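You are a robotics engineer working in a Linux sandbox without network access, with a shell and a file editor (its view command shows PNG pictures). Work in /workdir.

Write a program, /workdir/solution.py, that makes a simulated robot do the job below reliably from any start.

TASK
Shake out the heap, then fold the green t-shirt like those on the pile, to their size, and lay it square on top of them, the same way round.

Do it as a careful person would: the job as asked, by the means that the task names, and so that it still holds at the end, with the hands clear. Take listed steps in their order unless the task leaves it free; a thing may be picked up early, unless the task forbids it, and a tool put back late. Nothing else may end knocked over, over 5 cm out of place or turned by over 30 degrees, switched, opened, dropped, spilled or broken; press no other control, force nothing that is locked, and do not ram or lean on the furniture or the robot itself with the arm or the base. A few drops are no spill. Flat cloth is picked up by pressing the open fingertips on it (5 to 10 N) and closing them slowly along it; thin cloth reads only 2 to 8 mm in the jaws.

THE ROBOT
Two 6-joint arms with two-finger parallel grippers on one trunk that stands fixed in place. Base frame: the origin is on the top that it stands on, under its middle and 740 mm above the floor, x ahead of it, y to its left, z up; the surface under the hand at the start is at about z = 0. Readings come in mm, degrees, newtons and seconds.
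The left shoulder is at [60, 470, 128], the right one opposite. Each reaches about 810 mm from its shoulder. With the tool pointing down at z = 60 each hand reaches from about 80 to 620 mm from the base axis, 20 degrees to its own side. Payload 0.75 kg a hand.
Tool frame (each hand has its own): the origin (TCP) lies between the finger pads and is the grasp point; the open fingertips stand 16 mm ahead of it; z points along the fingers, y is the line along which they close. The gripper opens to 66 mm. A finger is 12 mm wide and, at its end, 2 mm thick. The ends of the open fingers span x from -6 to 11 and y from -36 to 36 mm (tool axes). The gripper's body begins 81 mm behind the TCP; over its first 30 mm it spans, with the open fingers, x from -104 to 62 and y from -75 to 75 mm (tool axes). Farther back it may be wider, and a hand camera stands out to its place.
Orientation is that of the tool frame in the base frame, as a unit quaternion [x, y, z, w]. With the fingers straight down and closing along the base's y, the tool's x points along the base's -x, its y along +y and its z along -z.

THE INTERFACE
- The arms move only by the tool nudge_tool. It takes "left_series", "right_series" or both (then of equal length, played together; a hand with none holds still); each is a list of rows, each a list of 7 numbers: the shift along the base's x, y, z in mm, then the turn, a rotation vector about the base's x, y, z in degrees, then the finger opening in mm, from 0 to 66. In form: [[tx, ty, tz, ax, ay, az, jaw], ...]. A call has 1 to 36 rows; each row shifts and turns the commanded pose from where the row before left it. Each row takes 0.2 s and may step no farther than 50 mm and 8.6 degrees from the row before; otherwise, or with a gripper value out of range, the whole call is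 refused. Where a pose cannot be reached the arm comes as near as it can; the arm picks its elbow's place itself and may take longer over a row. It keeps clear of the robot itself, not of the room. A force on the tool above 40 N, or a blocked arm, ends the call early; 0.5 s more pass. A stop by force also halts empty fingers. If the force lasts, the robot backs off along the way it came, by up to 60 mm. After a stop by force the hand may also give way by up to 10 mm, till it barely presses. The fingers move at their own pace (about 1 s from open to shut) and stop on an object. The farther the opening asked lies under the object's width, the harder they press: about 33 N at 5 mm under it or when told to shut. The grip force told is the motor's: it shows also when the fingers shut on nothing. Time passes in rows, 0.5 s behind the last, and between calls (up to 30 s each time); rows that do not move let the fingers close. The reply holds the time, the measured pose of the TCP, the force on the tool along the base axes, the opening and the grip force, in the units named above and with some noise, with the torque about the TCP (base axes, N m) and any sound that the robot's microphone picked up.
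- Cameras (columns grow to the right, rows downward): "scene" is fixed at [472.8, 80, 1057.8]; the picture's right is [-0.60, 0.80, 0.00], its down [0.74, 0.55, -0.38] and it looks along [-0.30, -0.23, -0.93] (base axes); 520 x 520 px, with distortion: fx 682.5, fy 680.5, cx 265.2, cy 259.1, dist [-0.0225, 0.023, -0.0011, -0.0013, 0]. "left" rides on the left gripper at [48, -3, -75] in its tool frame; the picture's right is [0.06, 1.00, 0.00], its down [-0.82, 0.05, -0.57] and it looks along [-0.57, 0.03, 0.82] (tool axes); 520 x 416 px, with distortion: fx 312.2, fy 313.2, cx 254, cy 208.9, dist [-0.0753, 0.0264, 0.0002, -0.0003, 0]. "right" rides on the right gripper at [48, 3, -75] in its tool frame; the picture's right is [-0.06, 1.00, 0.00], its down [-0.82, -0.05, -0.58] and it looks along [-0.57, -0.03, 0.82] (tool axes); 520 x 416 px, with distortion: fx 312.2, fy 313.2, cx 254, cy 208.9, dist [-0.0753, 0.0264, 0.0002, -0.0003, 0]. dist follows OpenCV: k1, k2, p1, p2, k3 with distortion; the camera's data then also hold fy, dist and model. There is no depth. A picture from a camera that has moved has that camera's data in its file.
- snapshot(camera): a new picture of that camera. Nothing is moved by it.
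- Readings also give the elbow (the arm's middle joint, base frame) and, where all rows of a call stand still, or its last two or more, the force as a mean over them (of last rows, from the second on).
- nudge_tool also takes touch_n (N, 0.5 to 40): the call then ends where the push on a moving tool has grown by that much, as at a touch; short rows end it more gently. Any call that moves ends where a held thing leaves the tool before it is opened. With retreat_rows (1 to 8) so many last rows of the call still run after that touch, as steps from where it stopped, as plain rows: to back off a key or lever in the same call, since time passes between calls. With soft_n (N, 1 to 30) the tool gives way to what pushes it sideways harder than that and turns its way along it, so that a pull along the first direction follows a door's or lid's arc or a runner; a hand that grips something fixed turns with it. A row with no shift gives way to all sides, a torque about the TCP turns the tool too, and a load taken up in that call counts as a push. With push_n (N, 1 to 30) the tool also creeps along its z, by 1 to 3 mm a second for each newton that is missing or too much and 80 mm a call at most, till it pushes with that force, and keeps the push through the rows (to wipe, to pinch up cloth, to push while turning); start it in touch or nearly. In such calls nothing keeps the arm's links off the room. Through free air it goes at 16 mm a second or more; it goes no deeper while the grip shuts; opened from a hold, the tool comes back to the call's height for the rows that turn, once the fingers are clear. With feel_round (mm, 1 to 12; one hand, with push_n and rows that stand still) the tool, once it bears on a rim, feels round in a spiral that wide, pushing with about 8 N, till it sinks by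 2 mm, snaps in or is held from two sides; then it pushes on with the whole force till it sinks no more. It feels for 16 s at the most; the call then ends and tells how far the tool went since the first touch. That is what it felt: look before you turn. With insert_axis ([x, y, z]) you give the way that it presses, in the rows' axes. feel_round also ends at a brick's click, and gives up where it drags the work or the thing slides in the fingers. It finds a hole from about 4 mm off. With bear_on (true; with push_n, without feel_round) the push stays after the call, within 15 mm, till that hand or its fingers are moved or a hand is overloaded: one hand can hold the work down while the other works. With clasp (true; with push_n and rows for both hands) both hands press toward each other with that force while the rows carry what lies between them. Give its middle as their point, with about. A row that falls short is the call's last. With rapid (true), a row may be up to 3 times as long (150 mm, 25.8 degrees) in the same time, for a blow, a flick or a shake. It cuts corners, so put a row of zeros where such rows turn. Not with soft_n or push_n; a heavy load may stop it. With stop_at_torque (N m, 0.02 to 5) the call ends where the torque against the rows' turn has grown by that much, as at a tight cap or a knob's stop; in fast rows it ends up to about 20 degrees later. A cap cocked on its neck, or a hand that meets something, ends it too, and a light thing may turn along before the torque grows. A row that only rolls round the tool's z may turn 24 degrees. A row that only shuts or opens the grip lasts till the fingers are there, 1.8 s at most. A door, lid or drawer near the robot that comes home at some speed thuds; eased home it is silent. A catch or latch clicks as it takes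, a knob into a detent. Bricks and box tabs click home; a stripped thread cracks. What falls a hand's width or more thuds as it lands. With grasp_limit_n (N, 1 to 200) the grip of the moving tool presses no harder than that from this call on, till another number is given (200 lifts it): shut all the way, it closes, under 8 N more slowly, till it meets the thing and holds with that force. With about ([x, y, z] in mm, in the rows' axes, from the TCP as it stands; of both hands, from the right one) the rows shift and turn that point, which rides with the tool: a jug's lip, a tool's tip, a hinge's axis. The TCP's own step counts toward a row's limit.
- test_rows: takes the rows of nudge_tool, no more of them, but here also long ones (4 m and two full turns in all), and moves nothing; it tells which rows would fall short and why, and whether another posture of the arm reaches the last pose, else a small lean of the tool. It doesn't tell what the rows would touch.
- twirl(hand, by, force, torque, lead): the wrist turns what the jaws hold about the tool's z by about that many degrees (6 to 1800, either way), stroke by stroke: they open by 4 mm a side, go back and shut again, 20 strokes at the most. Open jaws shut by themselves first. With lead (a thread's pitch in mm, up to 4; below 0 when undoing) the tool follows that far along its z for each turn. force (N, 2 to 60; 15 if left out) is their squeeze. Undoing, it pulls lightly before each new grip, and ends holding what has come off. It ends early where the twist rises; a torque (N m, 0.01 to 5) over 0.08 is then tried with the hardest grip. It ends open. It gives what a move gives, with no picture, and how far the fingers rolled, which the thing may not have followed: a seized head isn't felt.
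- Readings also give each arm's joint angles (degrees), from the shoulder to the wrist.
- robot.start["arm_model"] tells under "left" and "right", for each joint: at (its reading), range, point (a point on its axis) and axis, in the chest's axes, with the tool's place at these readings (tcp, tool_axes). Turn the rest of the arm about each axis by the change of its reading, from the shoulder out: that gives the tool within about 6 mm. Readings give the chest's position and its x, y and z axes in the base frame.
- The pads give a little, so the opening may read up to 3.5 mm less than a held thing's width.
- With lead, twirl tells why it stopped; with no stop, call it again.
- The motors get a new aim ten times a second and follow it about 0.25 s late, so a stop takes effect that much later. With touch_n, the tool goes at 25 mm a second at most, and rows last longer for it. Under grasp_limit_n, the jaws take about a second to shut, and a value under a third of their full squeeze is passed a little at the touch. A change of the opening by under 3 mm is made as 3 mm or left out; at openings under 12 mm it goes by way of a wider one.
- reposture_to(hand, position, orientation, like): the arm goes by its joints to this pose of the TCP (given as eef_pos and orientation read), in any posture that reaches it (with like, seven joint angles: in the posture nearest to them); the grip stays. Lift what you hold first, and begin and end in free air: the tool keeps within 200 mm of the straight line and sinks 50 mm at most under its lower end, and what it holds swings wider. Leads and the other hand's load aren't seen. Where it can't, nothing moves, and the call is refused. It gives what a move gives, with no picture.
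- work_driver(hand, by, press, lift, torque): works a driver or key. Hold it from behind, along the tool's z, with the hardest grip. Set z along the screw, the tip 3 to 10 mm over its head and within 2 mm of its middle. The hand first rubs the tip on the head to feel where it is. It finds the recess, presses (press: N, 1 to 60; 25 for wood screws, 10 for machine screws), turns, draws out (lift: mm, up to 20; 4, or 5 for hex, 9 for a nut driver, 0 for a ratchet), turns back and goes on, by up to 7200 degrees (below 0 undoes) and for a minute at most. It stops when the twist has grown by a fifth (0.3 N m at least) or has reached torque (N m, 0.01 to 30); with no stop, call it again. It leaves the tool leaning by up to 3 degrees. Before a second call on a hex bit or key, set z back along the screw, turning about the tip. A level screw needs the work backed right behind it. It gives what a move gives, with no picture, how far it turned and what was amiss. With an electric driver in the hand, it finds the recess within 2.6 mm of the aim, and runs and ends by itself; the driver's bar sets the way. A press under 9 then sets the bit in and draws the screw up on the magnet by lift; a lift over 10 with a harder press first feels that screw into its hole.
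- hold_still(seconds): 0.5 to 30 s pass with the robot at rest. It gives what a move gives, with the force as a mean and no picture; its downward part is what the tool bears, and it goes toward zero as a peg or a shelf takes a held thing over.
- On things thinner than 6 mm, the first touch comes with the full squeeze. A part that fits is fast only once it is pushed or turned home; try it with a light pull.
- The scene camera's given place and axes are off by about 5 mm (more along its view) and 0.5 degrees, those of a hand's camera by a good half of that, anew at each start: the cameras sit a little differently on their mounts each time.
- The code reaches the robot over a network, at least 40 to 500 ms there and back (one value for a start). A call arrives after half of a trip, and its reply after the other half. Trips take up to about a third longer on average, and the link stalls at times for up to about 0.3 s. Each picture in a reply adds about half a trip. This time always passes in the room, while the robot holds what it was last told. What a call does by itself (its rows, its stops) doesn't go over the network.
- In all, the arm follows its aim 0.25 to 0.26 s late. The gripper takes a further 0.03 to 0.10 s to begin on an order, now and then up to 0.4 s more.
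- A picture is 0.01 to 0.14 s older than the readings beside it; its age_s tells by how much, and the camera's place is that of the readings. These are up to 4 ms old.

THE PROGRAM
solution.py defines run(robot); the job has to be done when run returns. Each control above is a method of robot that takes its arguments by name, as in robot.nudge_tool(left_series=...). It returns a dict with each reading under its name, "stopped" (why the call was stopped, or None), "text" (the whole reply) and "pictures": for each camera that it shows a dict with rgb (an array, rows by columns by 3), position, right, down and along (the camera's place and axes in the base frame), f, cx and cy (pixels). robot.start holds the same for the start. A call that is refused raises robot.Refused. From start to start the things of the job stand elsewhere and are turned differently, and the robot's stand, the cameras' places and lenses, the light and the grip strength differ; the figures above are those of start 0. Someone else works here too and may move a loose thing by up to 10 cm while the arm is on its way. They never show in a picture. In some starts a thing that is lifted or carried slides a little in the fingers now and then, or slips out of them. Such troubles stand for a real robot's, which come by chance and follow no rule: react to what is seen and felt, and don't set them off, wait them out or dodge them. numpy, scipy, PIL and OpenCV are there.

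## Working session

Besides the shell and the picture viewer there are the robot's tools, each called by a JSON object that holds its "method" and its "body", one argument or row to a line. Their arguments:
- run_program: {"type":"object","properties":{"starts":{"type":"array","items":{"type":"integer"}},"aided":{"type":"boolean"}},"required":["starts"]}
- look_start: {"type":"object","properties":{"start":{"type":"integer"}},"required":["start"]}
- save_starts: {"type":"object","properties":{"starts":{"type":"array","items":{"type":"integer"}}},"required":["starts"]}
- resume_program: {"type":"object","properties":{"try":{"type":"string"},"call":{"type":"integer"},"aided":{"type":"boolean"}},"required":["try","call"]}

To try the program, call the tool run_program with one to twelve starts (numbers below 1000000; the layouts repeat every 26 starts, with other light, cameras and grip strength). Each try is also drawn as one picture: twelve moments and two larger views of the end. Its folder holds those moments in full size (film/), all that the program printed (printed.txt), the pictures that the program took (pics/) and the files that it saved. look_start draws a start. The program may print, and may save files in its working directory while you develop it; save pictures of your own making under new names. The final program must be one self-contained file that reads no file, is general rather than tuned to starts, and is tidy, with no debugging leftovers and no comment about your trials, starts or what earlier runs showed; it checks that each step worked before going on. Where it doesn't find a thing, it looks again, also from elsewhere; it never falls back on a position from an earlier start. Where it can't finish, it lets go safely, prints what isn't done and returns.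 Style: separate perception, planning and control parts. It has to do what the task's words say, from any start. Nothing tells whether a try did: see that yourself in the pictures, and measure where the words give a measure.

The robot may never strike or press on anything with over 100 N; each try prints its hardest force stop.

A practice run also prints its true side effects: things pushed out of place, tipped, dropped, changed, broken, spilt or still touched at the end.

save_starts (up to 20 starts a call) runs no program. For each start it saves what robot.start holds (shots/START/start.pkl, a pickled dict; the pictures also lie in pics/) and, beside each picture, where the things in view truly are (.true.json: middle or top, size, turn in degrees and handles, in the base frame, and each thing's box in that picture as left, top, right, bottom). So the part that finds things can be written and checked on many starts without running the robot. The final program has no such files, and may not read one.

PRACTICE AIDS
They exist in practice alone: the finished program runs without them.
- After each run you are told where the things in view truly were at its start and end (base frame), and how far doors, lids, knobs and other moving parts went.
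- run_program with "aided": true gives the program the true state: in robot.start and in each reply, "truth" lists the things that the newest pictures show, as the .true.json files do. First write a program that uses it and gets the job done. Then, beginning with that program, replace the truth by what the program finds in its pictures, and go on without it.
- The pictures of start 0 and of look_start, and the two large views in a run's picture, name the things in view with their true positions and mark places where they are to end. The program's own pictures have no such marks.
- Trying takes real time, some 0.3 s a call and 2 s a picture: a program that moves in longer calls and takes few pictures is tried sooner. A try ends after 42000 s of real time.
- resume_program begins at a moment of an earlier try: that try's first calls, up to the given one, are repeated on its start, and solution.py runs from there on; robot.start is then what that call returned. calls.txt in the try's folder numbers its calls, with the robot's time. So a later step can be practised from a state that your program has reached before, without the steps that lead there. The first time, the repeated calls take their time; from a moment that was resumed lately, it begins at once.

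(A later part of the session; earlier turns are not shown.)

```bash
cd /workdir; cat src/b_see.py; for s in 11 20; do sed -n '/PLAN_PUSH/,$p' runs/019_start$s/log.txt | grep -v "plan cost\|offset #" | cut -c1-230; done
```

```text
# ----------------------------------------------------------------------------- perception

CELL = 2.0
MAP_CORNER = np.array([-160.0, -560.0])
MAP_POINTS = MAP_CORNER + CELL * np.stack(np.meshgrid(np.arange(400), np.arange(560)), -1)


def disc(radius):
    size = 2 * int(round(radius / CELL)) + 1
    return cv2.getStructuringElement(cv2.MORPH_ELLIPSE, (size, size))


def grow(mask, radius):
    """Widens a map region, or shrinks it for a negative radius."""
    operation = cv2.dilate if radius > 0 else cv2.erode
    return operation(mask.astype(np.uint8), disc(abs(radius))) > 0


def area(mask):
    return mask.sum() * CELL ** 2


def regions(mask, least):
    """The connected parts of a map region that have at least this area, largest first."""
    _, labels, stats, _ = cv2.connectedComponentsWithStats(mask.astype(np.uint8))
    sizes = stats[1:, cv2.CC_STAT_AREA] * CELL ** 2
    return [labels == i + 1 for i in np.argsort(-sizes) if sizes[i] >= least]


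def outline_of(mask):
    contours, _ = cv2.findContours(mask.astype(np.uint8), cv2.RETR_EXTERNAL, cv2.CHAIN_APPROX_NONE)
    return MAP_CORNER + CELL * max(contours, key=cv2.contourArea)[:, 0]


def region_of(polygon):
    mask = np.zeros(MAP_POINTS.shape[:2], np.uint8)
    cv2.fillPoly(mask, [np.round((polygon - MAP_CORNER) / CELL).astype(np.int32)], 1)
    return mask > 0


def sample(layer, points):
    cells = (np.asarray(points, float).reshape(-1, 2) - MAP_CORNER) / CELL
    return map_coordinates(layer.astype(np.float32, copy=False), cells.T[::-1], order=1, mode="nearest")


def is_green(rgb):
    r, g, b = np.moveaxis(rgb.astype(np.float32), -1, 0)
    rest = (r + b) / 2
    return ((g - rest) > 0.11 * (g + rest + 15)) & (g > r)


def yellowness(rgb):
    r, g, b = np.moveaxis(rgb.astype(np.float32), -1, 0)
    return (np.minimum(r, g) - b) / (r + g + b + 30)


def behind_fingers(u, v):
    """Whether the open fingers hide these normalised points of a hand camera's picture."""
    return (v > -0.29 + 0.28 * (abs(u) - 0.3)) & (abs(u) > 0.26 + 0.26 * (v + 0.25))


class Camera:
    """A picture and where it was taken from."""

    def __init__(self, picture, on_hand):
        self.rgb, self.on_hand = np.asarray(picture["rgb"]), on_hand
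        self.position = np.array(picture["position"], float)
        self.axes = np.array([picture[k] for k in ("right", "down", "along")], float)
        self.focal = np.array([picture["f"], picture.get("fy", picture["f"])], float)
        self.centre = np.array([picture["cx"], picture["cy"]], float)
        self.distortion = np.array(picture.get("dist", [0] * 5), float)

    def top_view(self, height):
        """The picture laid on the map at this height, and which cells it shows."""
        local = (at(MAP_POINTS, height) - self.position) @ self.axes.T
        depth = np.maximum(local[..., 2], 1e-3)
        u, v = np.clip(local[..., 0] / depth, -2, 2), np.clip(local[..., 1] / depth, -2, 2)
        k1, k2, p1, p2, k3 = self.distortion
        r2 = u * u + v * v
        gain = 1 + r2 * (k1 + r2 * (k2 + r2 * k3))
        bent = np.stack([u * gain + 2 * p1 * u * v + p2 * (r2 + 2 * u * u),
                         v * gain + 2 * p2 * u * v + p1 * (r2 + 2 * v * v)], -1)
        pixels = (self.centre + self.focal * bent).astype(np.float32)
        shown = ((pixels > 1) & (pixels < np.array(self.rgb.shape[1::-1]) - 2)).all(-1) & (r2 < 2)
        if self.on_hand:
            shown &= ~behind_fingers(u, v) & (norm(MAP_POINTS - self.position[:2]) < 2 * (self.position[2] - height))
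        return cv2.remap(self.rgb, pixels, None, cv2.INTER_LINEAR), shown

    def cloth_edge_rays(self):
        """Directions to points on the edges of green cloth."""
        green = is_green(cv2.GaussianBlur(self.rgb, (0, 0), 1.2)).astype(np.uint8)
        green = cv2.morphologyEx(cv2.morphologyEx(green, cv2.MORPH_OPEN, np.ones((3, 3))), cv2.MORPH_CLOSE, np.ones((9, 9)))
        contours, _ = cv2.findContours(green, cv2.RETR_LIST, cv2.CHAIN_APPROX_NONE)
        pixels = np.vstack([np.zeros((1, 2))] + [c[::3, 0] for c in contours if cv2.contourArea(c) > 1500])
        matrix = np.array([[self.focal[0], 0, self.centre[0]], [0, self.focal[1], self.centre[1]], [0, 0, 1]])
        flat = cv2.undistortPoints(pixels[:, None], matrix, self.distortion)[:, 0]
        inside = ((pixels > 5) & (pixels < np.array(self.rgb.shape[1::-1]) - 6)).all(-1)
        return at(flat[inside & ~behind_fingers(1.08 * flat[:, 0], flat[:, 1] + 0.02)], 1.0) @ self.axes


class TopView:
    """What pictures show of one level, on the map."""

    def __init__(self, camera, height=2.0):
        self.height = height
        self.rgb, shown = camera.top_view(height)
        self.green = grow(grow(is_green(self.rgb) & shown, -2), 2)
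        light = self.rgb.mean(-1)
        bare = shown & ~self.green
        self.table_light = np.percentile(light[bare], 60) if bare.any() else 255.0
        self.seen = shown & ~grow(grow(bare & (light < 0.42 * self.table_light), -4), 6)

    def fill_from(self, other):
        new = other.seen & ~grow(self.seen, -6)
        self.rgb[new], self.green[new] = other.rgb[new], other.green[new]
        self.seen |= new

    def edge_distance(self):
        """Distance to the edge of the green, negative inside."""
        inside = self.green.astype(np.uint8)
        distance = cv2.distanceTransform(1 - inside, cv2.DIST_L2, 5) - cv2.distanceTransform(inside, cv2.DIST_L2, 5)
        return cv2.GaussianBlur(distance * CELL, (0, 0), 1)


def find_star(view, within):
    """The middle of the print's yellow star, if it shows in this region."""
    yellow = cv2.GaussianBlur(yellowness(view.rgb), (0, 0), 1.5) * within
    return MAP_POINTS[regions(yellow > 0.7 * yellow.max(), 0)[0]].mean(0) if yellow.max() > 0.1 else None


class Cloth:
    """One green thing in a top view: its region, outline and print."""

    def __init__(self, view, green):
        self.view = view
        closed = region_of(outline_of(grow(grow(green, 34), -34)))
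        self.print = np.zeros_like(green)
        light = view.rgb.mean(-1)
        for gap in regions(closed & ~green & view.seen, 500):
            rim = grow(gap, 4) & ~gap
            if green[rim].mean() > 0.68 and np.percentile(light[gap], 60) > 0.9 * view.table_light:
                self.print |= gap
        self.star = find_star(view, grow(closed, -6))
        self.outline = outline_of(green | grow(self.print, 2))
        self.mask = region_of(self.outline)
        self.centre = MAP_POINTS[self.mask].mean(0)
        self.hidden = MAP_POINTS[grow(self.mask, 8) & ~self.mask & ~view.seen]

    def extreme(self, towards, near=None, within=np.inf):
        """The point of the outline that lies farthest in a direction, if need be near a place."""
        points = self.outline
        if near is not None:
            distance = norm(points - near)
            points = points[distance <= max(within, distance.min() + 10)]
        reach = points @ towards
        return points[reach > reach.max() - 1.5].mean(0)

    def edge(self, frame, along, side):
        """How far the cloth reaches to one side of the frame's axis, at this distance along it."""
        local = frame.local(self.outline)
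        miss = abs(local[:, 0] - along)
        miss[side * local[:, 1] < side * frame.local(self.centre)[1]] = np.inf
        return (side * local[miss < miss.min() + 6, 1]).max()

    def end(self, frame, across, way):
        """Where a line beside the frame's axis leaves the cloth, ahead or behind."""
        local = frame.local(self.outline)
        miss = abs(local[:, 1] - across)
        return frame.world((way * (way * local[miss < miss.min() + 3, 0]).max(), across))

    def straight_edge(self, angle, side):
        """A frame on the long edge that runs about this way on this side of the cloth."""
        frame = Frame(self.centre, angle)
        along = np.arange(-150, 121, 10)
        slope, offset = theilslopes([side * self.edge(frame, a, side) for a in along], along, method="joint")[:2]
        return Frame(frame.world((0, offset)), angle + np.degrees(np.arctan(slope)))

    def inward(self, point, radius=36):
        """The direction from a point of the outline into the cloth."""
        nearby = MAP_POINTS[self.mask]
        return unit(nearby[norm(nearby - point) < radius].mean(0) - point)

    def tips(self):
        """The corners of the outline and how sharp they are (0 to 1)."""
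        kernel = disc(22).astype(np.float32)
        cover = sample(cv2.filter2D(self.mask.astype(np.float32), -1, kernel / kernel.sum()), self.outline)
        found = []
        for i in np.argsort(cover):
            if cover[i] < 0.47 and all(norm(self.outline[i] - p) > 30 for p, _ in found):
                found.append((self.outline[i], min(1.0, (0.53 - cover[i]) / 0.25)))
        return found

    def tip_near(self, place):
        return min(self.tips(), key=lambda tip: norm(tip[0] - place) - 40 * tip[1])[0]

    def diagonal(self):
        """The two sharp corners that lie farthest apart."""
        pair = max(itertools.combinations(self.tips(), 2), key=lambda p: norm(p[0][0] - p[1][0]) + 40 * (p[0][1] + p[1][1]))
        return [point for point, _ in pair]


def local_offset(camera, view, focus, expected):
    """Where the view has the cloth's edges near the focus less where a hand camera has them, and how many agree."""
    rays = camera.cloth_edge_rays()
    rays = rays[rays[:, 2] < -0.5 * norm(rays)]
    points = (camera.position + rays * ((view.height - camera.position[2]) / rays[:, 2:]))[:, :2] + expected
    points = points[sample(grow(view.seen, -4), points) > 0.5]
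    distance = norm(points - focus)
    if np.count_nonzero(distance < 70) < 8:
        return expected, 0.0
    weight = np.exp(-((distance - distance.min()) / 32) ** 2)
    weight /= weight.sum()
    shifts = np.array(list(itertools.product(np.arange(-39, 40, 1.5), repeat=2)))
    errors = abs(sample(view.edge_distance(), points + shifts[:, None]).reshape(len(shifts), -1))
    best = np.argmin(np.log1p((errors / 2.5) ** 2) @ weight + (norm(shifts) / 26) ** 2)
    return expected + shifts[best], (errors[best] < 5) @ weight


def register(camera, tip, view, focus):
    """Corrects a hand camera's pose so that the cloth's edges in its picture match the view.

    Returns where the fingertips are on the map less where they are read, and the share of the
    edges near the focus that agree.
    """
    rays = camera.cloth_edge_rays()
    rays = rays[rays[:, 2] < -0.45 * norm(rays)]
    distance, seen = view.edge_distance(), grow(view.seen, -8)

    def pose(change):
        turn = Rotation.from_rotvec(change[3:], degrees=True).as_matrix()
        return tip + change[:3] + turn @ (camera.position - tip), turn

    def ground(change, rays):
        position, turn = pose(change)
        turned = rays @ turn.T
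        return (position + turned * ((view.height - position[2]) / turned[:, 2:]))[:, :2]

    points = ground(np.zeros(6), rays)
    scope = max(170.0, camera.position[2])
    usable = (norm(points - focus) < scope) & (sample(seen, points) > 0.5)
    rays, points = rays[usable], points[usable]
    if len(rays) < 12:
        return None, 0.0
    weight = np.exp(-norm(points - focus) / (0.4 * scope)) + 0.05
    weight *= 60 / weight.sum()
    spread = np.array([14, 14, 5, 3.5, 3.5, 3.5])

    def misfit(change):
        error = sample(distance, ground(change, rays)) / 2.5
        return np.r_[np.sign(error) * np.sqrt(weight * np.log1p(error ** 2)), change / spread]

    shifts = np.array(list(itertools.product(range(-36, 37, 4), repeat=2)), float)
    errors = sample(distance, points + shifts[:, None]).reshape(len(shifts), -1)
    coarse = np.minimum(abs(errors), 14) @ weight + 0.04 * norm(shifts) ** 2
    starts = [np.zeros(6), np.r_[shifts[np.argmin(coarse)], 0, 0, 0, 0]]
    best = min((least_squares(misfit, s + 0.01, x_scale=spread, diff_step=None, max_nfev=40) for s in starts),
               key=lambda result: result.cost).x
    agreement = (abs(sample(distance, ground(best, rays))) < 6) @ weight / weight.sum()
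    camera.position, turn = pose(best)
    camera.axes = camera.axes @ turn.T
    return best[:3], agreement


class Lie:
    """How the shirt lies: the flat pattern in a frame, with the part beyond one line folded over."""

    NO_FOLD = 600.0

    def __init__(self, x, y, angle, fold_angle=0.0, fold_at=NO_FOLD, match=0.0):
        self.numbers = np.array([x, y, angle, fold_angle, fold_at], float)
        self.frame, self.match = Frame((x, y), angle), match
        self.normal, self.fold_at = direction(fold_angle), fold_at

    def beyond(self, points):
        """How far points of the pattern lie beyond the fold."""
        return (np.asarray(points, float) - (215, 0)) @ self.normal - self.fold_at

    def place(self, points):
        """Where points of the pattern lie on the table."""
        return self.frame.world(points - 2 * np.maximum(self.beyond(points), 0)[..., None] * self.normal)

    def layers(self):
        """The outlines of the part that lies flat and of the part that is folded over."""
        depth = self.beyond(PATTERN)
        parts = ([], [])
        for p, q, d, e in zip(PATTERN, np.roll(PATTERN, -1, 0), depth, np.roll(depth, -1)):
            parts[int(d > 0)].append(p)
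            if (d > 0) != (e > 0):
                for part in parts:
                    part.append(p + (q - p) * d / (d - e))
        return [self.place(np.array(part)) for part in parts if part]

    def cover(self, corner, cell, shape):
        mask = np.zeros(shape, np.uint8)
        for layer in self.layers():
            cv2.fillPoly(mask, [np.round((layer - corner) / cell * 16).astype(np.int32)], 1, shift=4)
        return mask > 0


def radial_profile(points, centre):
    """The reach of a region from its centre in each of 72 directions."""
    offset = points - centre
    profile = np.zeros(72)
    np.maximum.at(profile, np.round(heading(offset.T) / 5).astype(int) % 72, norm(offset))
    return profile


class PatternMatcher:
    """Finds the lie of the shirt that explains an outline best."""

    def __init__(self):
        self.folds = [(0.0, Lie.NO_FOLD)] + list(itertools.product(range(0, 360, 15), range(0, 181, 20)))
        centres, profiles = [], []
        for fold in self.folds:
            points = np.argwhere(Lie(0, 0, 0, *fold).cover((-300, -500), 6, (170, 170)))[:, ::-1] * 6 + (-300, -500)
            centres.append(points.mean(0))
            profiles.append(radial_profile(points, centres[-1]))
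        self.centres, self.profiles = np.array(centres), np.array(profiles)

    @staticmethod
    def refine(cloth, guess, folded=True):
        cell, corner = 3.0, cloth.centre - 360
        target = np.zeros((240, 240), np.uint8)
        cv2.fillPoly(target, [np.round((cloth.outline - corner) / cell * 16).astype(np.int32)], 1, shift=4)
        target = target > 0

        def overlap(lie):
            cover = lie.cover(corner, cell, target.shape)
            return np.count_nonzero(cover & target) / np.count_nonzero(cover | target)

        def cost(numbers):
            lie = Lie(*numbers)
            star_error = 0 if cloth.star is None else max(0, norm(lie.place(STAR) - cloth.star) - 30)
            return min(star_error, 120) / 800 - overlap(lie)

        count = 5 if folded else 3
        first = guess.numbers[:count]
        simplex = np.vstack([first, first + np.diag([12, 12, 4, 5, 12][:count])])
        result = minimize(cost, first, method="Nelder-Mead",
                          options=dict(initial_simplex=simplex, xatol=0.5, fatol=3e-4, maxfev=260))
        return Lie(*result.x, match=-result.fun)

    def search(self, cloth):
        """The best lies with one fold, best first, and the best one without."""
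        seen = radial_profile(MAP_POINTS[cloth.mask], cloth.centre)
        turns = np.array([np.roll(seen, -k) for k in range(72)])
        error = abs(self.profiles[:, None] - turns).mean(-1)

        def guess(fold, turn):
            origin = cloth.centre - Frame((0, 0), 5 * turn).world(self.centres[fold])
            return Lie(*origin, 5 * turn, *self.folds[fold])

        guesses = []
        for fold, turn in zip(*np.unravel_index(np.argsort(error, axis=None)[:400], error.shape)):
            lie = guess(fold, turn)
            if len(guesses) < 8 and all(norm(lie.place(PATTERN) - g.place(PATTERN)).mean() > 70 for g in guesses):
                guesses.append(lie)
        folded = sorted((self.refine(cloth, g) for g in guesses), key=lambda lie: -lie.match)
        return folded, self.refine(cloth, guess(0, np.argmin(error[0])), folded=False)


PLAN_PUSH ([331, 372], 167.5, [220, 182]) 75 -1
settle #79 t171.4 w3086 | l [363,510,7] c[367,516,9,-103,0,-22] F[-1,0,2] w49.6
press #80 t172.6 w3089 | l [364,510,4] c[367,516,9,-103,0,-22] F[-3,-3,11] w49.0
PILE #86 ([341, 292], 165.5, [227, 195], 'star', [28, 4]) true ([317, 294], 169.0)
PILE close [320, 296] 165.5 true ([317, 294], 169.0)
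PLAN_TRANSFER ([298, -63], -92.8, [237, 197]) ([320, 296], 165.5, [227, 195])
settle #95 t198.2 w3183 | r [213,-121,13] c[213,-123,18,87,0,0] F[0,2,2] w43.9 | l [366,-145,9] c[367,-144,16,-93,0,44] F[2,-1,3] w43.9
press #97 t200.5 w3276 | r [214,-119,5] c[213,-123,18,87,0,0] F[1,-1,10] w43.9 | l [366,-151,7] c[367,-144,16,-93,0,44] F[-4,10,6] w43.9
  shut #98 t206.3 w3557 | r [216,-119,4] c[213,-123,18,87,0,0] F[0,-2,9] w4.4 | l [361,-161,7] c[367,-144,16,-93,0,44] F[-6,10,9] w5.8
carry #99 t214.3 w3838 | r [253,229,65] c[240,230,74,-165,-36,-44] F[1,-12,4] w4.1 | l [278,388,73] c[283,393,74,-15,-12,11] F[4,-2,2] w5.4
settle #100 t215.3 w3882 | r [246,230,65] c[228,231,74,-165,-36,-44] F[2,-10,4] w4.1 | l [278,393,72] c[287,398,74,-15,-12,11] F[-4,-2,0] w5.4
let_go #102 t219.2 w3999 | r [203,226,115] c[206,221,147,-165,-48,-44] F[1,11,-1] w16.0 | l [245,404,140] c[254,408,147,-15,-12,11] F[0,-1,-3] w17.3
PLAN_PUSH ([320, 296], 165.5, [227, 195]) -76 2
settle #108 t231.8 w4035 | l [282,144,9] c[289,149,9,-105,0,-22] F[0,-2,2] w50.0
press #110 t234.1 w4040 | l [283,146,2] c[289,149,9,-105,0,-22] F[-1,-2,11] w49.3
END #114 pile ([327, 348], 175.0)
     tee own [[203, 266, 58], [202, 392, 56], [279, 327, 63], [239, 261, 53]] neck [300, 367, 72] open 0.25 top 109.0 corners [[388, 442], [211, 457], [200, 261], [375, 265]] sides [177, 178, 196, 175]
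PLAN_PUSH ([344, 355], -162.1, [223, 183]) 90 -27
settle #80 t153.2 w2967 | l [339,506,8] c[347,502,9,-72,0,-22] F[-5,1,0] w50.0
press #82 t155.2 w2971 | l [342,506,3] c[347,502,9,-72,0,-22] F[-3,-4,15] w49.0
PILE #88 ([351, 264], 174.2, [221, 185], 'star', [29, 3]) true ([341, 262], 174.0)
PILE close [347, 268] 174.2 true ([341, 262], 174.0)
PLAN_TRANSFER ([271, -66], -81.0, [240, 231]) ([347, 268], 174.2, [221, 185])
settle #96 t182.6 w3094 | l [362,-109,12] c[363,-116,17,-21,0,33] F[-4,11,1] w51.9 | r [230,-145,12] c[234,-144,17,-171,0,-33] F[-1,-1,2] w51.9
press #98 t184.8 w3196 | l [366,-116,9] c[363,-116,17,-21,0,33] F[-3,9,5] w52.1 | r [233,-143,9] c[234,-144,17,-171,0,-33] F[-3,-2,7] w51.9
  shut #99 t190.4 w3482 | l [372,-121,8] c[363,-116,17,-21,0,33] F[-2,7,9] w7.3 | r [235,-140,9] c[234,-144,17,-171,0,-33] F[-1,-2,9] w3.6
carry #100 t197.7 w3752 | l [311,343,69] c[306,347,74,54,0,11] F[6,-3,1] w6.4 | r [300,198,66] c[292,200,74,-141,0,-55] F[0,-7,4] w3.5
settle #101 t198.4 w3790 | l [306,346,69] c[302,350,74,54,0,11] F[5,-4,2] w6.4 | r [295,199,66] c[283,202,74,-141,0,-55] F[2,-8,4] w3.5
let_go #103 t201.5 w3884 | l [269,360,139] c[269,359,147,54,12,11] F[-3,2,-1] w18.3 | r [262,188,112] c[259,190,147,-141,0,-55] F[0,5,-3] w15.5
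PLAN_PUSH ([347, 268], 174.2, [221, 185]) -86 24
settle #108 t213.9 w3931 | l [374,115,3] c[373,117,10,-96,0,-11] F[0,0,2] w49.7
press #109 t214.9 w3933 | l [374,115,0] c[373,117,10,-96,0,-11] F[1,-4,11] w49.3
END #113 pile ([337, 338], -166.0)
     tee own [[321, 324, 51], [260, 327, 51], [288, 317, 57], [386, 249, 54]] neck [295, 346, 90] open 0.23 top 111.0 corners [[437, 294], [386, 463], [228, 381], [291, 246]] sides [154, 177, 178, 149]
```

```bash
cd /workdir/tools; export OMP_NUM_THREADS=1; cat crop.py; ls ../runs/019_start9/pics | tr '\n' ' '; ls ../runs/019_start9/film; sed -n '/PLAN_HANG/,$p' ../runs/019_start9/log.txt | grep -v "offset #\|press\|cost inf" | cut -c1-215 | tail -32
```

```text
"""crop.py N mm run start:pic ...: rectified pictures of the workplace with a grid"""
import sys,glob
from geo import *
n=int(sys.argv[1]); mm=float(sys.argv[2]); run=sys.argv[3]; ims=[]
for a in sys.argv[4:]:
    st,ks=a.split(':')
    for k in ks.split(','):
        f=sorted(glob.glob(f'/workdir/runs/{run}_start{st}/pics/{int(k):03d}_*.png'))[-1]
        im=topdown(loadpic(f),z=4,xr=(30,540),yr=(-200,340) if int(st)%26 in(1,7,8,15,19,21) else (-350,190),mm=mm)
        cv2.putText(im,'%s %s'%(st,k),(23,28),0,0.5,(0,0,255),1); ims.append(im)
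cv2.imwrite('/workdir/view/a.png',sheet(ims,n))
000_left.json 000_left.png 000_right.json 000_right.png 000_scene.json 000_scene.png 002_scene.json 002_scene.png 005_left.json 005_left.png 007_left.json 007_left.png 010_left.json 010_left.png 012_scene.json 012_scene.png 016_left.json 016_left.png 017_right.json 017_right.png 034_scene.json 034_scene.png 038_left.json 038_left.png 039_right.json 039_right.png 055_scene.json 055_scene.png 059_left.json 059_left.png 060_right.json 060_right.png 071_scene.json 071_scene.png 075_right.json 075_right.png 076_left.json 076_left.png 091_left.json 091_left.png 093_scene.json 093_scene.png 00_0s.png
01_13s.png
02_25s.png
03_45s.png
04_57s.png
05_73s.png
06_85s.png
07_97s.png
08_113s.png
09_131s.png
10_149s.png
11_171s.png
PLAN_HANG ([382, -95], 0.0, 0)
  plan cost 45.7 cpu 1.8 ('l', [166, 30, 0, 0, 11], [400, 84, -90, -12, 22]) ('r', [340, 50, 135, 0, 33], [400, -274, 75, 36, 44])
  plan cost 56.9 cpu 1.8 ('l', [166, 30, 0, 0, 11], [425, 84, -90, -12, 22]) ('r', [340, 50, 135, 0, 22], [425, -274, 45, 36, 22])
  plan cost 62.9 cpu 1.7 ('r', [340, 50, 15, 0, 11], [375, -274, -45, 12, -44]) ('l', [166, 30, -15, 0, 22], [375, 84, -105, -12, 22])
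settle #32 t71.7 w1019 | l [157,26,3] c[157,19,10,0,0,11] F[0,5,1] w33.8 | r [341,30,11] c[349,29,9,135,0,33] F[-7,-7,9] w33.6
  shut #34 t78.6 w1253 | l [158,22,2] c[157,19,10,0,0,11] F[-1,4,9] w3.2 | r [342,32,11] c[349,29,9,135,0,33] F[1,1,10] w3.6
carry #35 t82.9 w1405 | l [285,77,381] c[285,84,395,-90,24,22] F[2,-7,7] w2.8 | r [285,-275,392] c[285,-274,395,60,48,33] F[1,0,1] w3.2
shake #36 t84.5 w1440 | l [283,80,384] c[285,84,395,-90,24,22] F[-3,6,-8] w2.8 | r [282,-274,387] c[285,-274,395,60,48,33] F[-4,-1,-4] w3.2
carry #37 t89.7 w1571 | l [373,85,8] c[382,84,12,-90,-12,22] F[-7,4,6] w3.0 | r [373,-272,16] c[382,-274,12,75,36,44] F[-8,-1,14] w3.8
let_go #39 t93.8 w1662 | l [383,99,62] c[390,95,85,-90,-12,22] F[0,0,-4] w15.0 | r [382,-281,74] c[387,-281,85,75,36,44] F[2,1,-2] w15.4
LOOK #41 centre [244, -91] area 98292 print 4952 star [309, 43]
     tee own [[142, -306, 15], [340, -284, 2], [235, 7, 7], [76, 16, 7]] neck [312, 101, 4] open 0.68 top 30.0 corners [[364, -303], [367, 114], [61, 18], [139, -306]] sides [225, 417, 321, 333]
PLAN_TUCK [-1, 0]
  plan cost 6.3 cpu 0.8 ('l', [213, 82, -93, 0, 0], [195, 86, -93, 12, 0]) ('r', [167, -278, 87, 0, -11], [149, -280, 87, -24, -11])
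settle #46 t105.0 w1691 | l [207,76,7] c[207,74,10,-93,0,0] F[2,-1,3] w34.0 | r [167,-295,10] c[169,-295,10,87,0,-11] F[0,1,3] w34.0
  shut #49 t113.0 w1962 | l [206,74,2] c[207,74,10,-93,0,0] F[0,0,8] w4.2 | r [166,-295,5] c[169,-295,10,87,0,-11] F[0,2,8] w5.0
carry #50 t117.4 w2118 | l [208,80,2] c[207,77,12,-93,12,0] F[3,-6,0] w4.2 | r [166,-297,12] c[169,-299,12,87,-24,-11] F[0,2,4] w3.2
settle #50 t117.4 w2118 | l [208,80,2] c[207,77,12,-93,12,0] F[3,-6,0] w4.2 | r [166,-297,12] c[169,-299,12,87,-24,-11] F[0,2,4] w3.2
let_go #52 t120.2 w2186 | l [182,99,68] c[184,92,85,-93,12,0] F[1,1,-3] w16.2 | r [142,-317,79] c[144,-312,85,87,-36,-11] F[1,0,-4] w15.2
LOOK #54 centre [264, -104] area 71744 print 4592 star [296, 43]
     tee own [[146, -307, 2], [337, -284, 2], [217, 1, 7], [296, 0, 15]] neck [300, 103, 8] open 0.51 top 31.0 corners [[356, -296], [356, 104], [197, 91], [138, -303]] sides [218, 400, 160, 398]
PLAN_STACKING ([258, -88], 88.1, [424, 223]) ([322, 292], 174.3, [220, 181])
  plan cost 73.2 cpu 1.4 ('r', [200, -99, -2, 0, 22], [434, 214, 84, -24, 66]) ('l', [326, -104, 58, 0, -33], [447, 346, 129, 24, -11])
PLAN_STACKING ([258, -88], 88.1, [424, 223]) ([322, 287], 174.3, [220, 181])
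  plan cost 71.2 cpu 1.3 ('r', [200, -99, -2, 0, 22], [433, 209, 84, -12, 66]) ('l', [326, -104, 58, 0, -33], [446, 341, 129, 24, -11])
settle #60 t134.6 w2273 | r [204,-118,11] c[208,-117,12,-2,0,22] F[-1,-1,2] w56.0 | l [327,-108,10] c[335,-109,12,58,0,-33] F[-6,11,8] w55.8
  shut #62 t141.5 w2537 | r [209,-116,8] c[208,-117,12,-2,0,22] F[-1,-2,9] w5.0 | l [327,-112,10] c[335,-109,12,58,0,-33] F[-4,7,10] w6.2
carry #64 t150.8 w2968 | r [399,219,64] c[418,211,70,84,-12,66] F[-6,-5,9] w3.6 | l [421,341,63] c[432,342,70,129,24,-11] F[-7,1,1] w5.0
settle #65 t151.7 w3021 | r [408,214,65] c[430,203,70,84,-12,66] F[-2,0,6] w3.6 | l [432,340,64] c[442,343,70,129,24,-11] F[-8,-1,1] w5.0
let_go #67 t155.5 w3190 | r [439,190,105] c[438,188,143,84,-12,66] F[6,7,-4] w15.6 | l [435,346,125] c[443,347,143,129,24,-11] F[0,0,-4] w17.2
END #72 pile ([329, 292], 175.0)
     tee own [[258, 191, 10], [285, 366, 53], [271, 310, 59], [288, 284, 62]] neck [238, 358, 51] open 0.32 top 91.0 corners [[438, 198], [429, 375], [253, 422], [255, 181]] sides [184, 177, 182, 241]
```

```bash
cd /workdir/tools; cat ed.py make.py; cat fake.py | head -90; sed -n 1,32p ../src/dev.py
```

```text
def sub(f,a,b):
    f='/workdir/src/'+f; s=open(f).read(); assert s.count(a)==1,(f,s.count(a),a[:60]); open(f,'w').write(s.replace(a,b))
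def cut(f,a,b,new=''):
    f='/workdir/src/'+f; s=open(f).read(); i=s.index(a); j=s.index(b,i+1) if b else len(s); open(f,'w').write(s[:i]+new+s[j:])
"""make.py final | make.py [start='python statements' ...] : builds solution.py (with logging unless final)"""
import sys,pickle,glob
src=''.join(open(f).read() for f in sorted(glob.glob('/workdir/src/?_*.py')))
if sys.argv[1:]!=['final']:
    K={}
    for a in sys.argv[1:]:
        s,v=a.split('=',1); p=pickle.load(open(f'/workdir/shots/{s}/start.pkl','rb'))['pictures']
        K[round(float(p['left']['f']*7+p['scene']['f']+3*p['scene']['position'][0]),1)]=v
    assert len(K)==len(sys.argv)-1
    src+=''.join(open(f).read() for f in glob.glob('/workdir/src/exp.py'))+open('/workdir/src/dev.py').read()+f'_KEYS={K!r}\n'; print([int(a.split('=')[0]) for a in sys.argv[1:]])
open('/workdir/solution.py','w').write(src)
"""fake.py starts...: kinematic stand-in with drawn pictures and an ideal cloth, to catch errors before a real try"""
import sys,json,pickle,numpy as np,os,time,cv2
from scipy.spatial.transform import Rotation as Rot
from geo import project
class Fake:
    class Refused(Exception): pass
    def __init__(s,st,G):
        s.G=G; s.start=pickle.load(open(f'/workdir/shots/{st}/start.pkl','rb')); T={}; s.rng=np.random.default_rng(st+int(os.environ.get('SEED',0))*1000)
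        for k in range(st%26,46,26):
          for c in ['scene','left','right']:
            for t in json.load(open(f'/workdir/shots/{k}/pics/000_{c}.true.json'))['things']:
                key=t['name']+('top' if t['name'].startswith('folded') and t['centre'][2]>30 else '')
                if k==st or key not in T: T[key]=t
        s.T=T; s.start['truth']=list(T.values()); s.l=dict(s.start); s.l['text']='clock: 0'; s.mount={}
        for h in('left','right'):
            R=Rot.from_quat(s.l[h+'_orientation']).as_matrix(); p=s.start['pictures'][h]
            s.mount[h]=((np.array(p['position'])-s.l[h+'_eef_pos'])@R,np.array([p[k] for k in('right','down','along')])@R)
        t=T['green t-shirt']; a,b=np.array(t['own_corners'])[2:,:2]; F=G['Frame']((a+b)/2,G['heading'](a-b))
        s.polys=[F.world([(125,0),(60,40),(30,75),(-30,75),(-60,40),(-125,0),(-60,-40),(0,-60),(60,-40)])]; s.marks=[]; s.z=3
        p=T['folded green t-shirttop']; s.pile=G['Frame'](p['centre'][:2],p['yaw']+90); s.B=p['centre'][1]<0; s.shakes=0; s.worst=99; s.gap=99; s.sides=0
        for n in [n for n in G if n.startswith('plan_') and n!='plan_lay_down']:
            def g(*a,_f=G[n],_n=n,**k): s.op=(_n,a); return _f(*a,**k)
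            G[n]=g
        J=G['Job'].__init__
        def init(j,r): J(j,r); s.job=j
        G['Job'].__init__=init
    def apply(s):
        n,a=s.op; G=s.G; Lie=G['Lie']; s.marks=[]; N=lambda *v: s.rng.normal(size=len(v))*v*float(os.environ.get('NOISE',1))
        F=G['Frame']; sym=lambda h:h+[(x,-y) for x,y in h[::-1]]
        def marks(f): s.marks=[(f.world([(270,25),(338,0),(270,-25)]),(250,250,250)),(f.world([(338,7),(338,-7),(352,-7),(352,7.)]),(240,215,40))]
        if n=='plan_hang' and a[2].span>420:
            g=a[1]; f=F(g.world((-335,0))+N(6,8),g.angle+N(2)[0]); s.polys=[f.world(sym([(170,157),(280,160),(295,190),(325,235),(388,125),(410,80),(430,55),(419,25)]))]; marks(f); s.f=f
        elif n=='plan_hang':
            g=a[1]; sd=np.sign(s.f.local(a[0][0].track[0,:2])[1]); sd*=-1 if G['ROUTE']=='C' else 1; f=F(g.origin,g.angle-90*sd+N(2)[0]); s.f=f=F(f.world((-200,-sd*88))+N(4,4),f.angle); s.polys=Lie(*f.origin,f.angle,90*sd,95).layers(); marks(f)
        elif n in('plan_tuck','plan_turn_in'): s.polys=[s.f.world([(0,95),(403,95),(430,55),(419,0),(430,-55),(403,-95),(0,-95)])]; marks(s.f)
        elif n in('plan_roll','plan_cross_fold'): s.f=F(s.f.world((-135,0)),s.f.angle); s.polys=[s.f.world([(211,95),(403,95),(430,55),(419,0),(430,-55),(403,-95),(211,-95)])]
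        elif n=='plan_transfer': s.polys=[]
        elif n=='plan_stacking': s.polys=[]
    def nudge_tool(s,**k):
        s.l=dict(s.l); B={}; done=False; G=s.G
        for h in('left','right'):
            rows=k.get(h+'_series'); P=[]
            def pose():
                R=Rot.from_quat([s.l[h+'_orientation']]).as_matrix(); return G['poses_of'](s.l[h+'_eef_pos']+16*R[:,:,2],R)[0]
            if rows:
                assert len(rows)<=36; f=3 if k.get('rapid') else 1; n=len(rows)
                for r in rows:
                    assert np.linalg.norm(r[:3])<=50*f and np.linalg.norm(r[3:6])<=8.6*f and 0<=r[6]<=66,r
                    done|=s.l[h+'_grip_width']==3 and r[6]>3
                    s.l[h+'_eef_pos']=list(np.array(s.l[h+'_eef_pos'])+r[:3]); s.l[h+'_orientation']=list((Rot.from_rotvec(r[3:6],degrees=True)*Rot.from_quat(s.l[h+'_orientation'])).as_quat()); s.l[h+'_grip_width']=max(r[6],3); P.append(pose())
            m,B[h]=s.job.planner.slack(h,P or [pose()])
            if rows and s.l['clock']>0:
                s.worst=min(s.worst,m.min())
                if m.min()<-5: G['log']('FAKE slack',h,m.min().round(),np.round(P[m.argmin()]))
        g=G['gaps'](B['left'],B['right']).min(); s.gap=min(s.gap,g)
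        if g<5: G['log']('FAKE gap',g)
        if done: s.apply()
        if hasattr(s,'op') and s.op[0]=='plan_push': s.pile=G['slid'](s.pile,*s.op[1][2:]); s.op=('pushed',)
        s.l['clock']+=.2*n+.5
        return s.l
    def snapshot(s,camera):
        p=dict(s.start['pictures'][camera]); at=s.G['at']
        if camera!='scene':
            R=Rot.from_quat(s.l[camera+'_orientation']).as_matrix(); o,A=s.mount[camera]
            p['position']=s.l[camera+'_eef_pos']+R@o; p['right'],p['down'],p['along']=A@R.T
        H,W=p['rgb'].shape[:2]; uv=np.stack(np.meshgrid(np.arange(W),np.arange(H)),-1).astype(float)
        n=cv2.undistortPoints(uv.reshape(-1,1,2),np.array([[p['f'],0,p['cx']],[0,p['fy'],p['cy']],[0,0,1]]),np.array(p['dist'],float)).reshape(H,W,2)
        ray=at(n,1.)@np.array([p[k] for k in('right','down','along')]); im=np.full((H,W,3),185,np.uint8); o=np.array(p['position']); g=(50,110,60)
        for z,items in((s.z,[(q,g) for q in s.polys]+s.marks),(50,[(s.pile.world([(-108,88),(86,88),(108,50),(98,0),(108,-50),(86,-88),(-108,-88)]),g),(s.pile.world([(-70,38),(25,0),(-70,-38)]),(250,250,250)),(s.pile.world([(22,7),(36,7),(36,-7),(22,-7)]),(240,215,40))])):
            tex=np.zeros((1400,1400,3),np.uint8)
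            for q,c in items: cv2.fillPoly(tex,[np.round(q+700).astype(np.int32)],c)
            w=(o[:2]+ray[...,:2]*((z-o[2])/np.minimum(ray[...,2:],-1e-3))+700).astype(np.float32); L=cv2.remap(tex,w,None,cv2.INTER_NEAREST); m=L.any(-1); im[m]=L[m]
        if camera!='scene': im[s.G['behind_fingers'](n[...,0]*.95,n[...,1]-.02)]=25
        p['rgb']=im
        return {'pictures':{camera:p}}
if __name__=='__main__':
    for st in sys.argv[1:]:
        os.makedirs('/tmp/fk/'+st,exist_ok=True); os.chdir('/tmp/fk/'+st)
        G={'__name__':'__main__'}; exec(compile(open('/workdir/solution.py').read(),'/workdir/solution.py','exec'),G)
        t=time.time()
        try: r=Fake(int(st),G)
        except KeyError as e: print(st,'no truth',e); continue
        G['run'](r)
        print(st,'t %.0f cpu %.0f slack %.0f gap %.0f'%(r.l['clock'],time.time()-t,r.worst,r.gap),r.op[0] if hasattr(r,'op') else '',[l.strip()[:90] for l in open('log.txt') if 'SETBACK' in l or 'FAKE' in l][:3],flush=True)


# ============================ development only
import time as _time, json as _json, traceback as _tb
_log=open('log.txt','w'); _t0=_time.time(); _S={'n':0,'truth':[]}
def log(*a): print(*a,file=_log,flush=True)
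def _I(v): return np.round(np.array(v,float)).astype(int).tolist()
class _Robot:
    def __init__(s,r): s.r=r; s.start=r.start; s.Refused=r.Refused; s.keep(r.start)
    def keep(s,l):
        for t in l.get('truth') or []:
            k=t['name']+('top' if t['name'].startswith('folded') and t['centre'][2]>30 else ''); _S[k]=t
        return l
    def nudge_tool(s,**k):
        l=s.keep(s.r.nudge_tool(**k)); _S['n']+=1
        for ln in l['text'].split('\n'):
            if not any(k in ln.split(':')[0] for k in('clock','eef','orient','ft_','grip_w','finger_f','joint angles','joints allow','elbow','chest','mean force','so far')): log('     !',ln[:200])
        return l
    def snapshot(s,**k): _S['n']+=1; return s.keep(s.r.snapshot(**k))
def _tee():
    t=_S.get('green t-shirt')
    if t:
        K=np.array(t['corners'])[:,:2]
        log('     tee own',_I(t['own_corners']),'neck',_I(t['neck']),'open',t['lies_open'],'top',t['top_z'],'corners',_I(K),'sides',_I(norm(K-np.roll(K,1,0))))
def _pile():
    t=_S.get('folded green t-shirttop')
    return (_I(t['centre'][:2]),wrap(t['yaw']+90)) if t else None
def _wrap(cls,name,after=None,before=None):
    f=getattr(cls,name) if cls else globals()[name]
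    def g(*a,**k):
        if before: before(*a,**k)
        t=_time.process_time()
```

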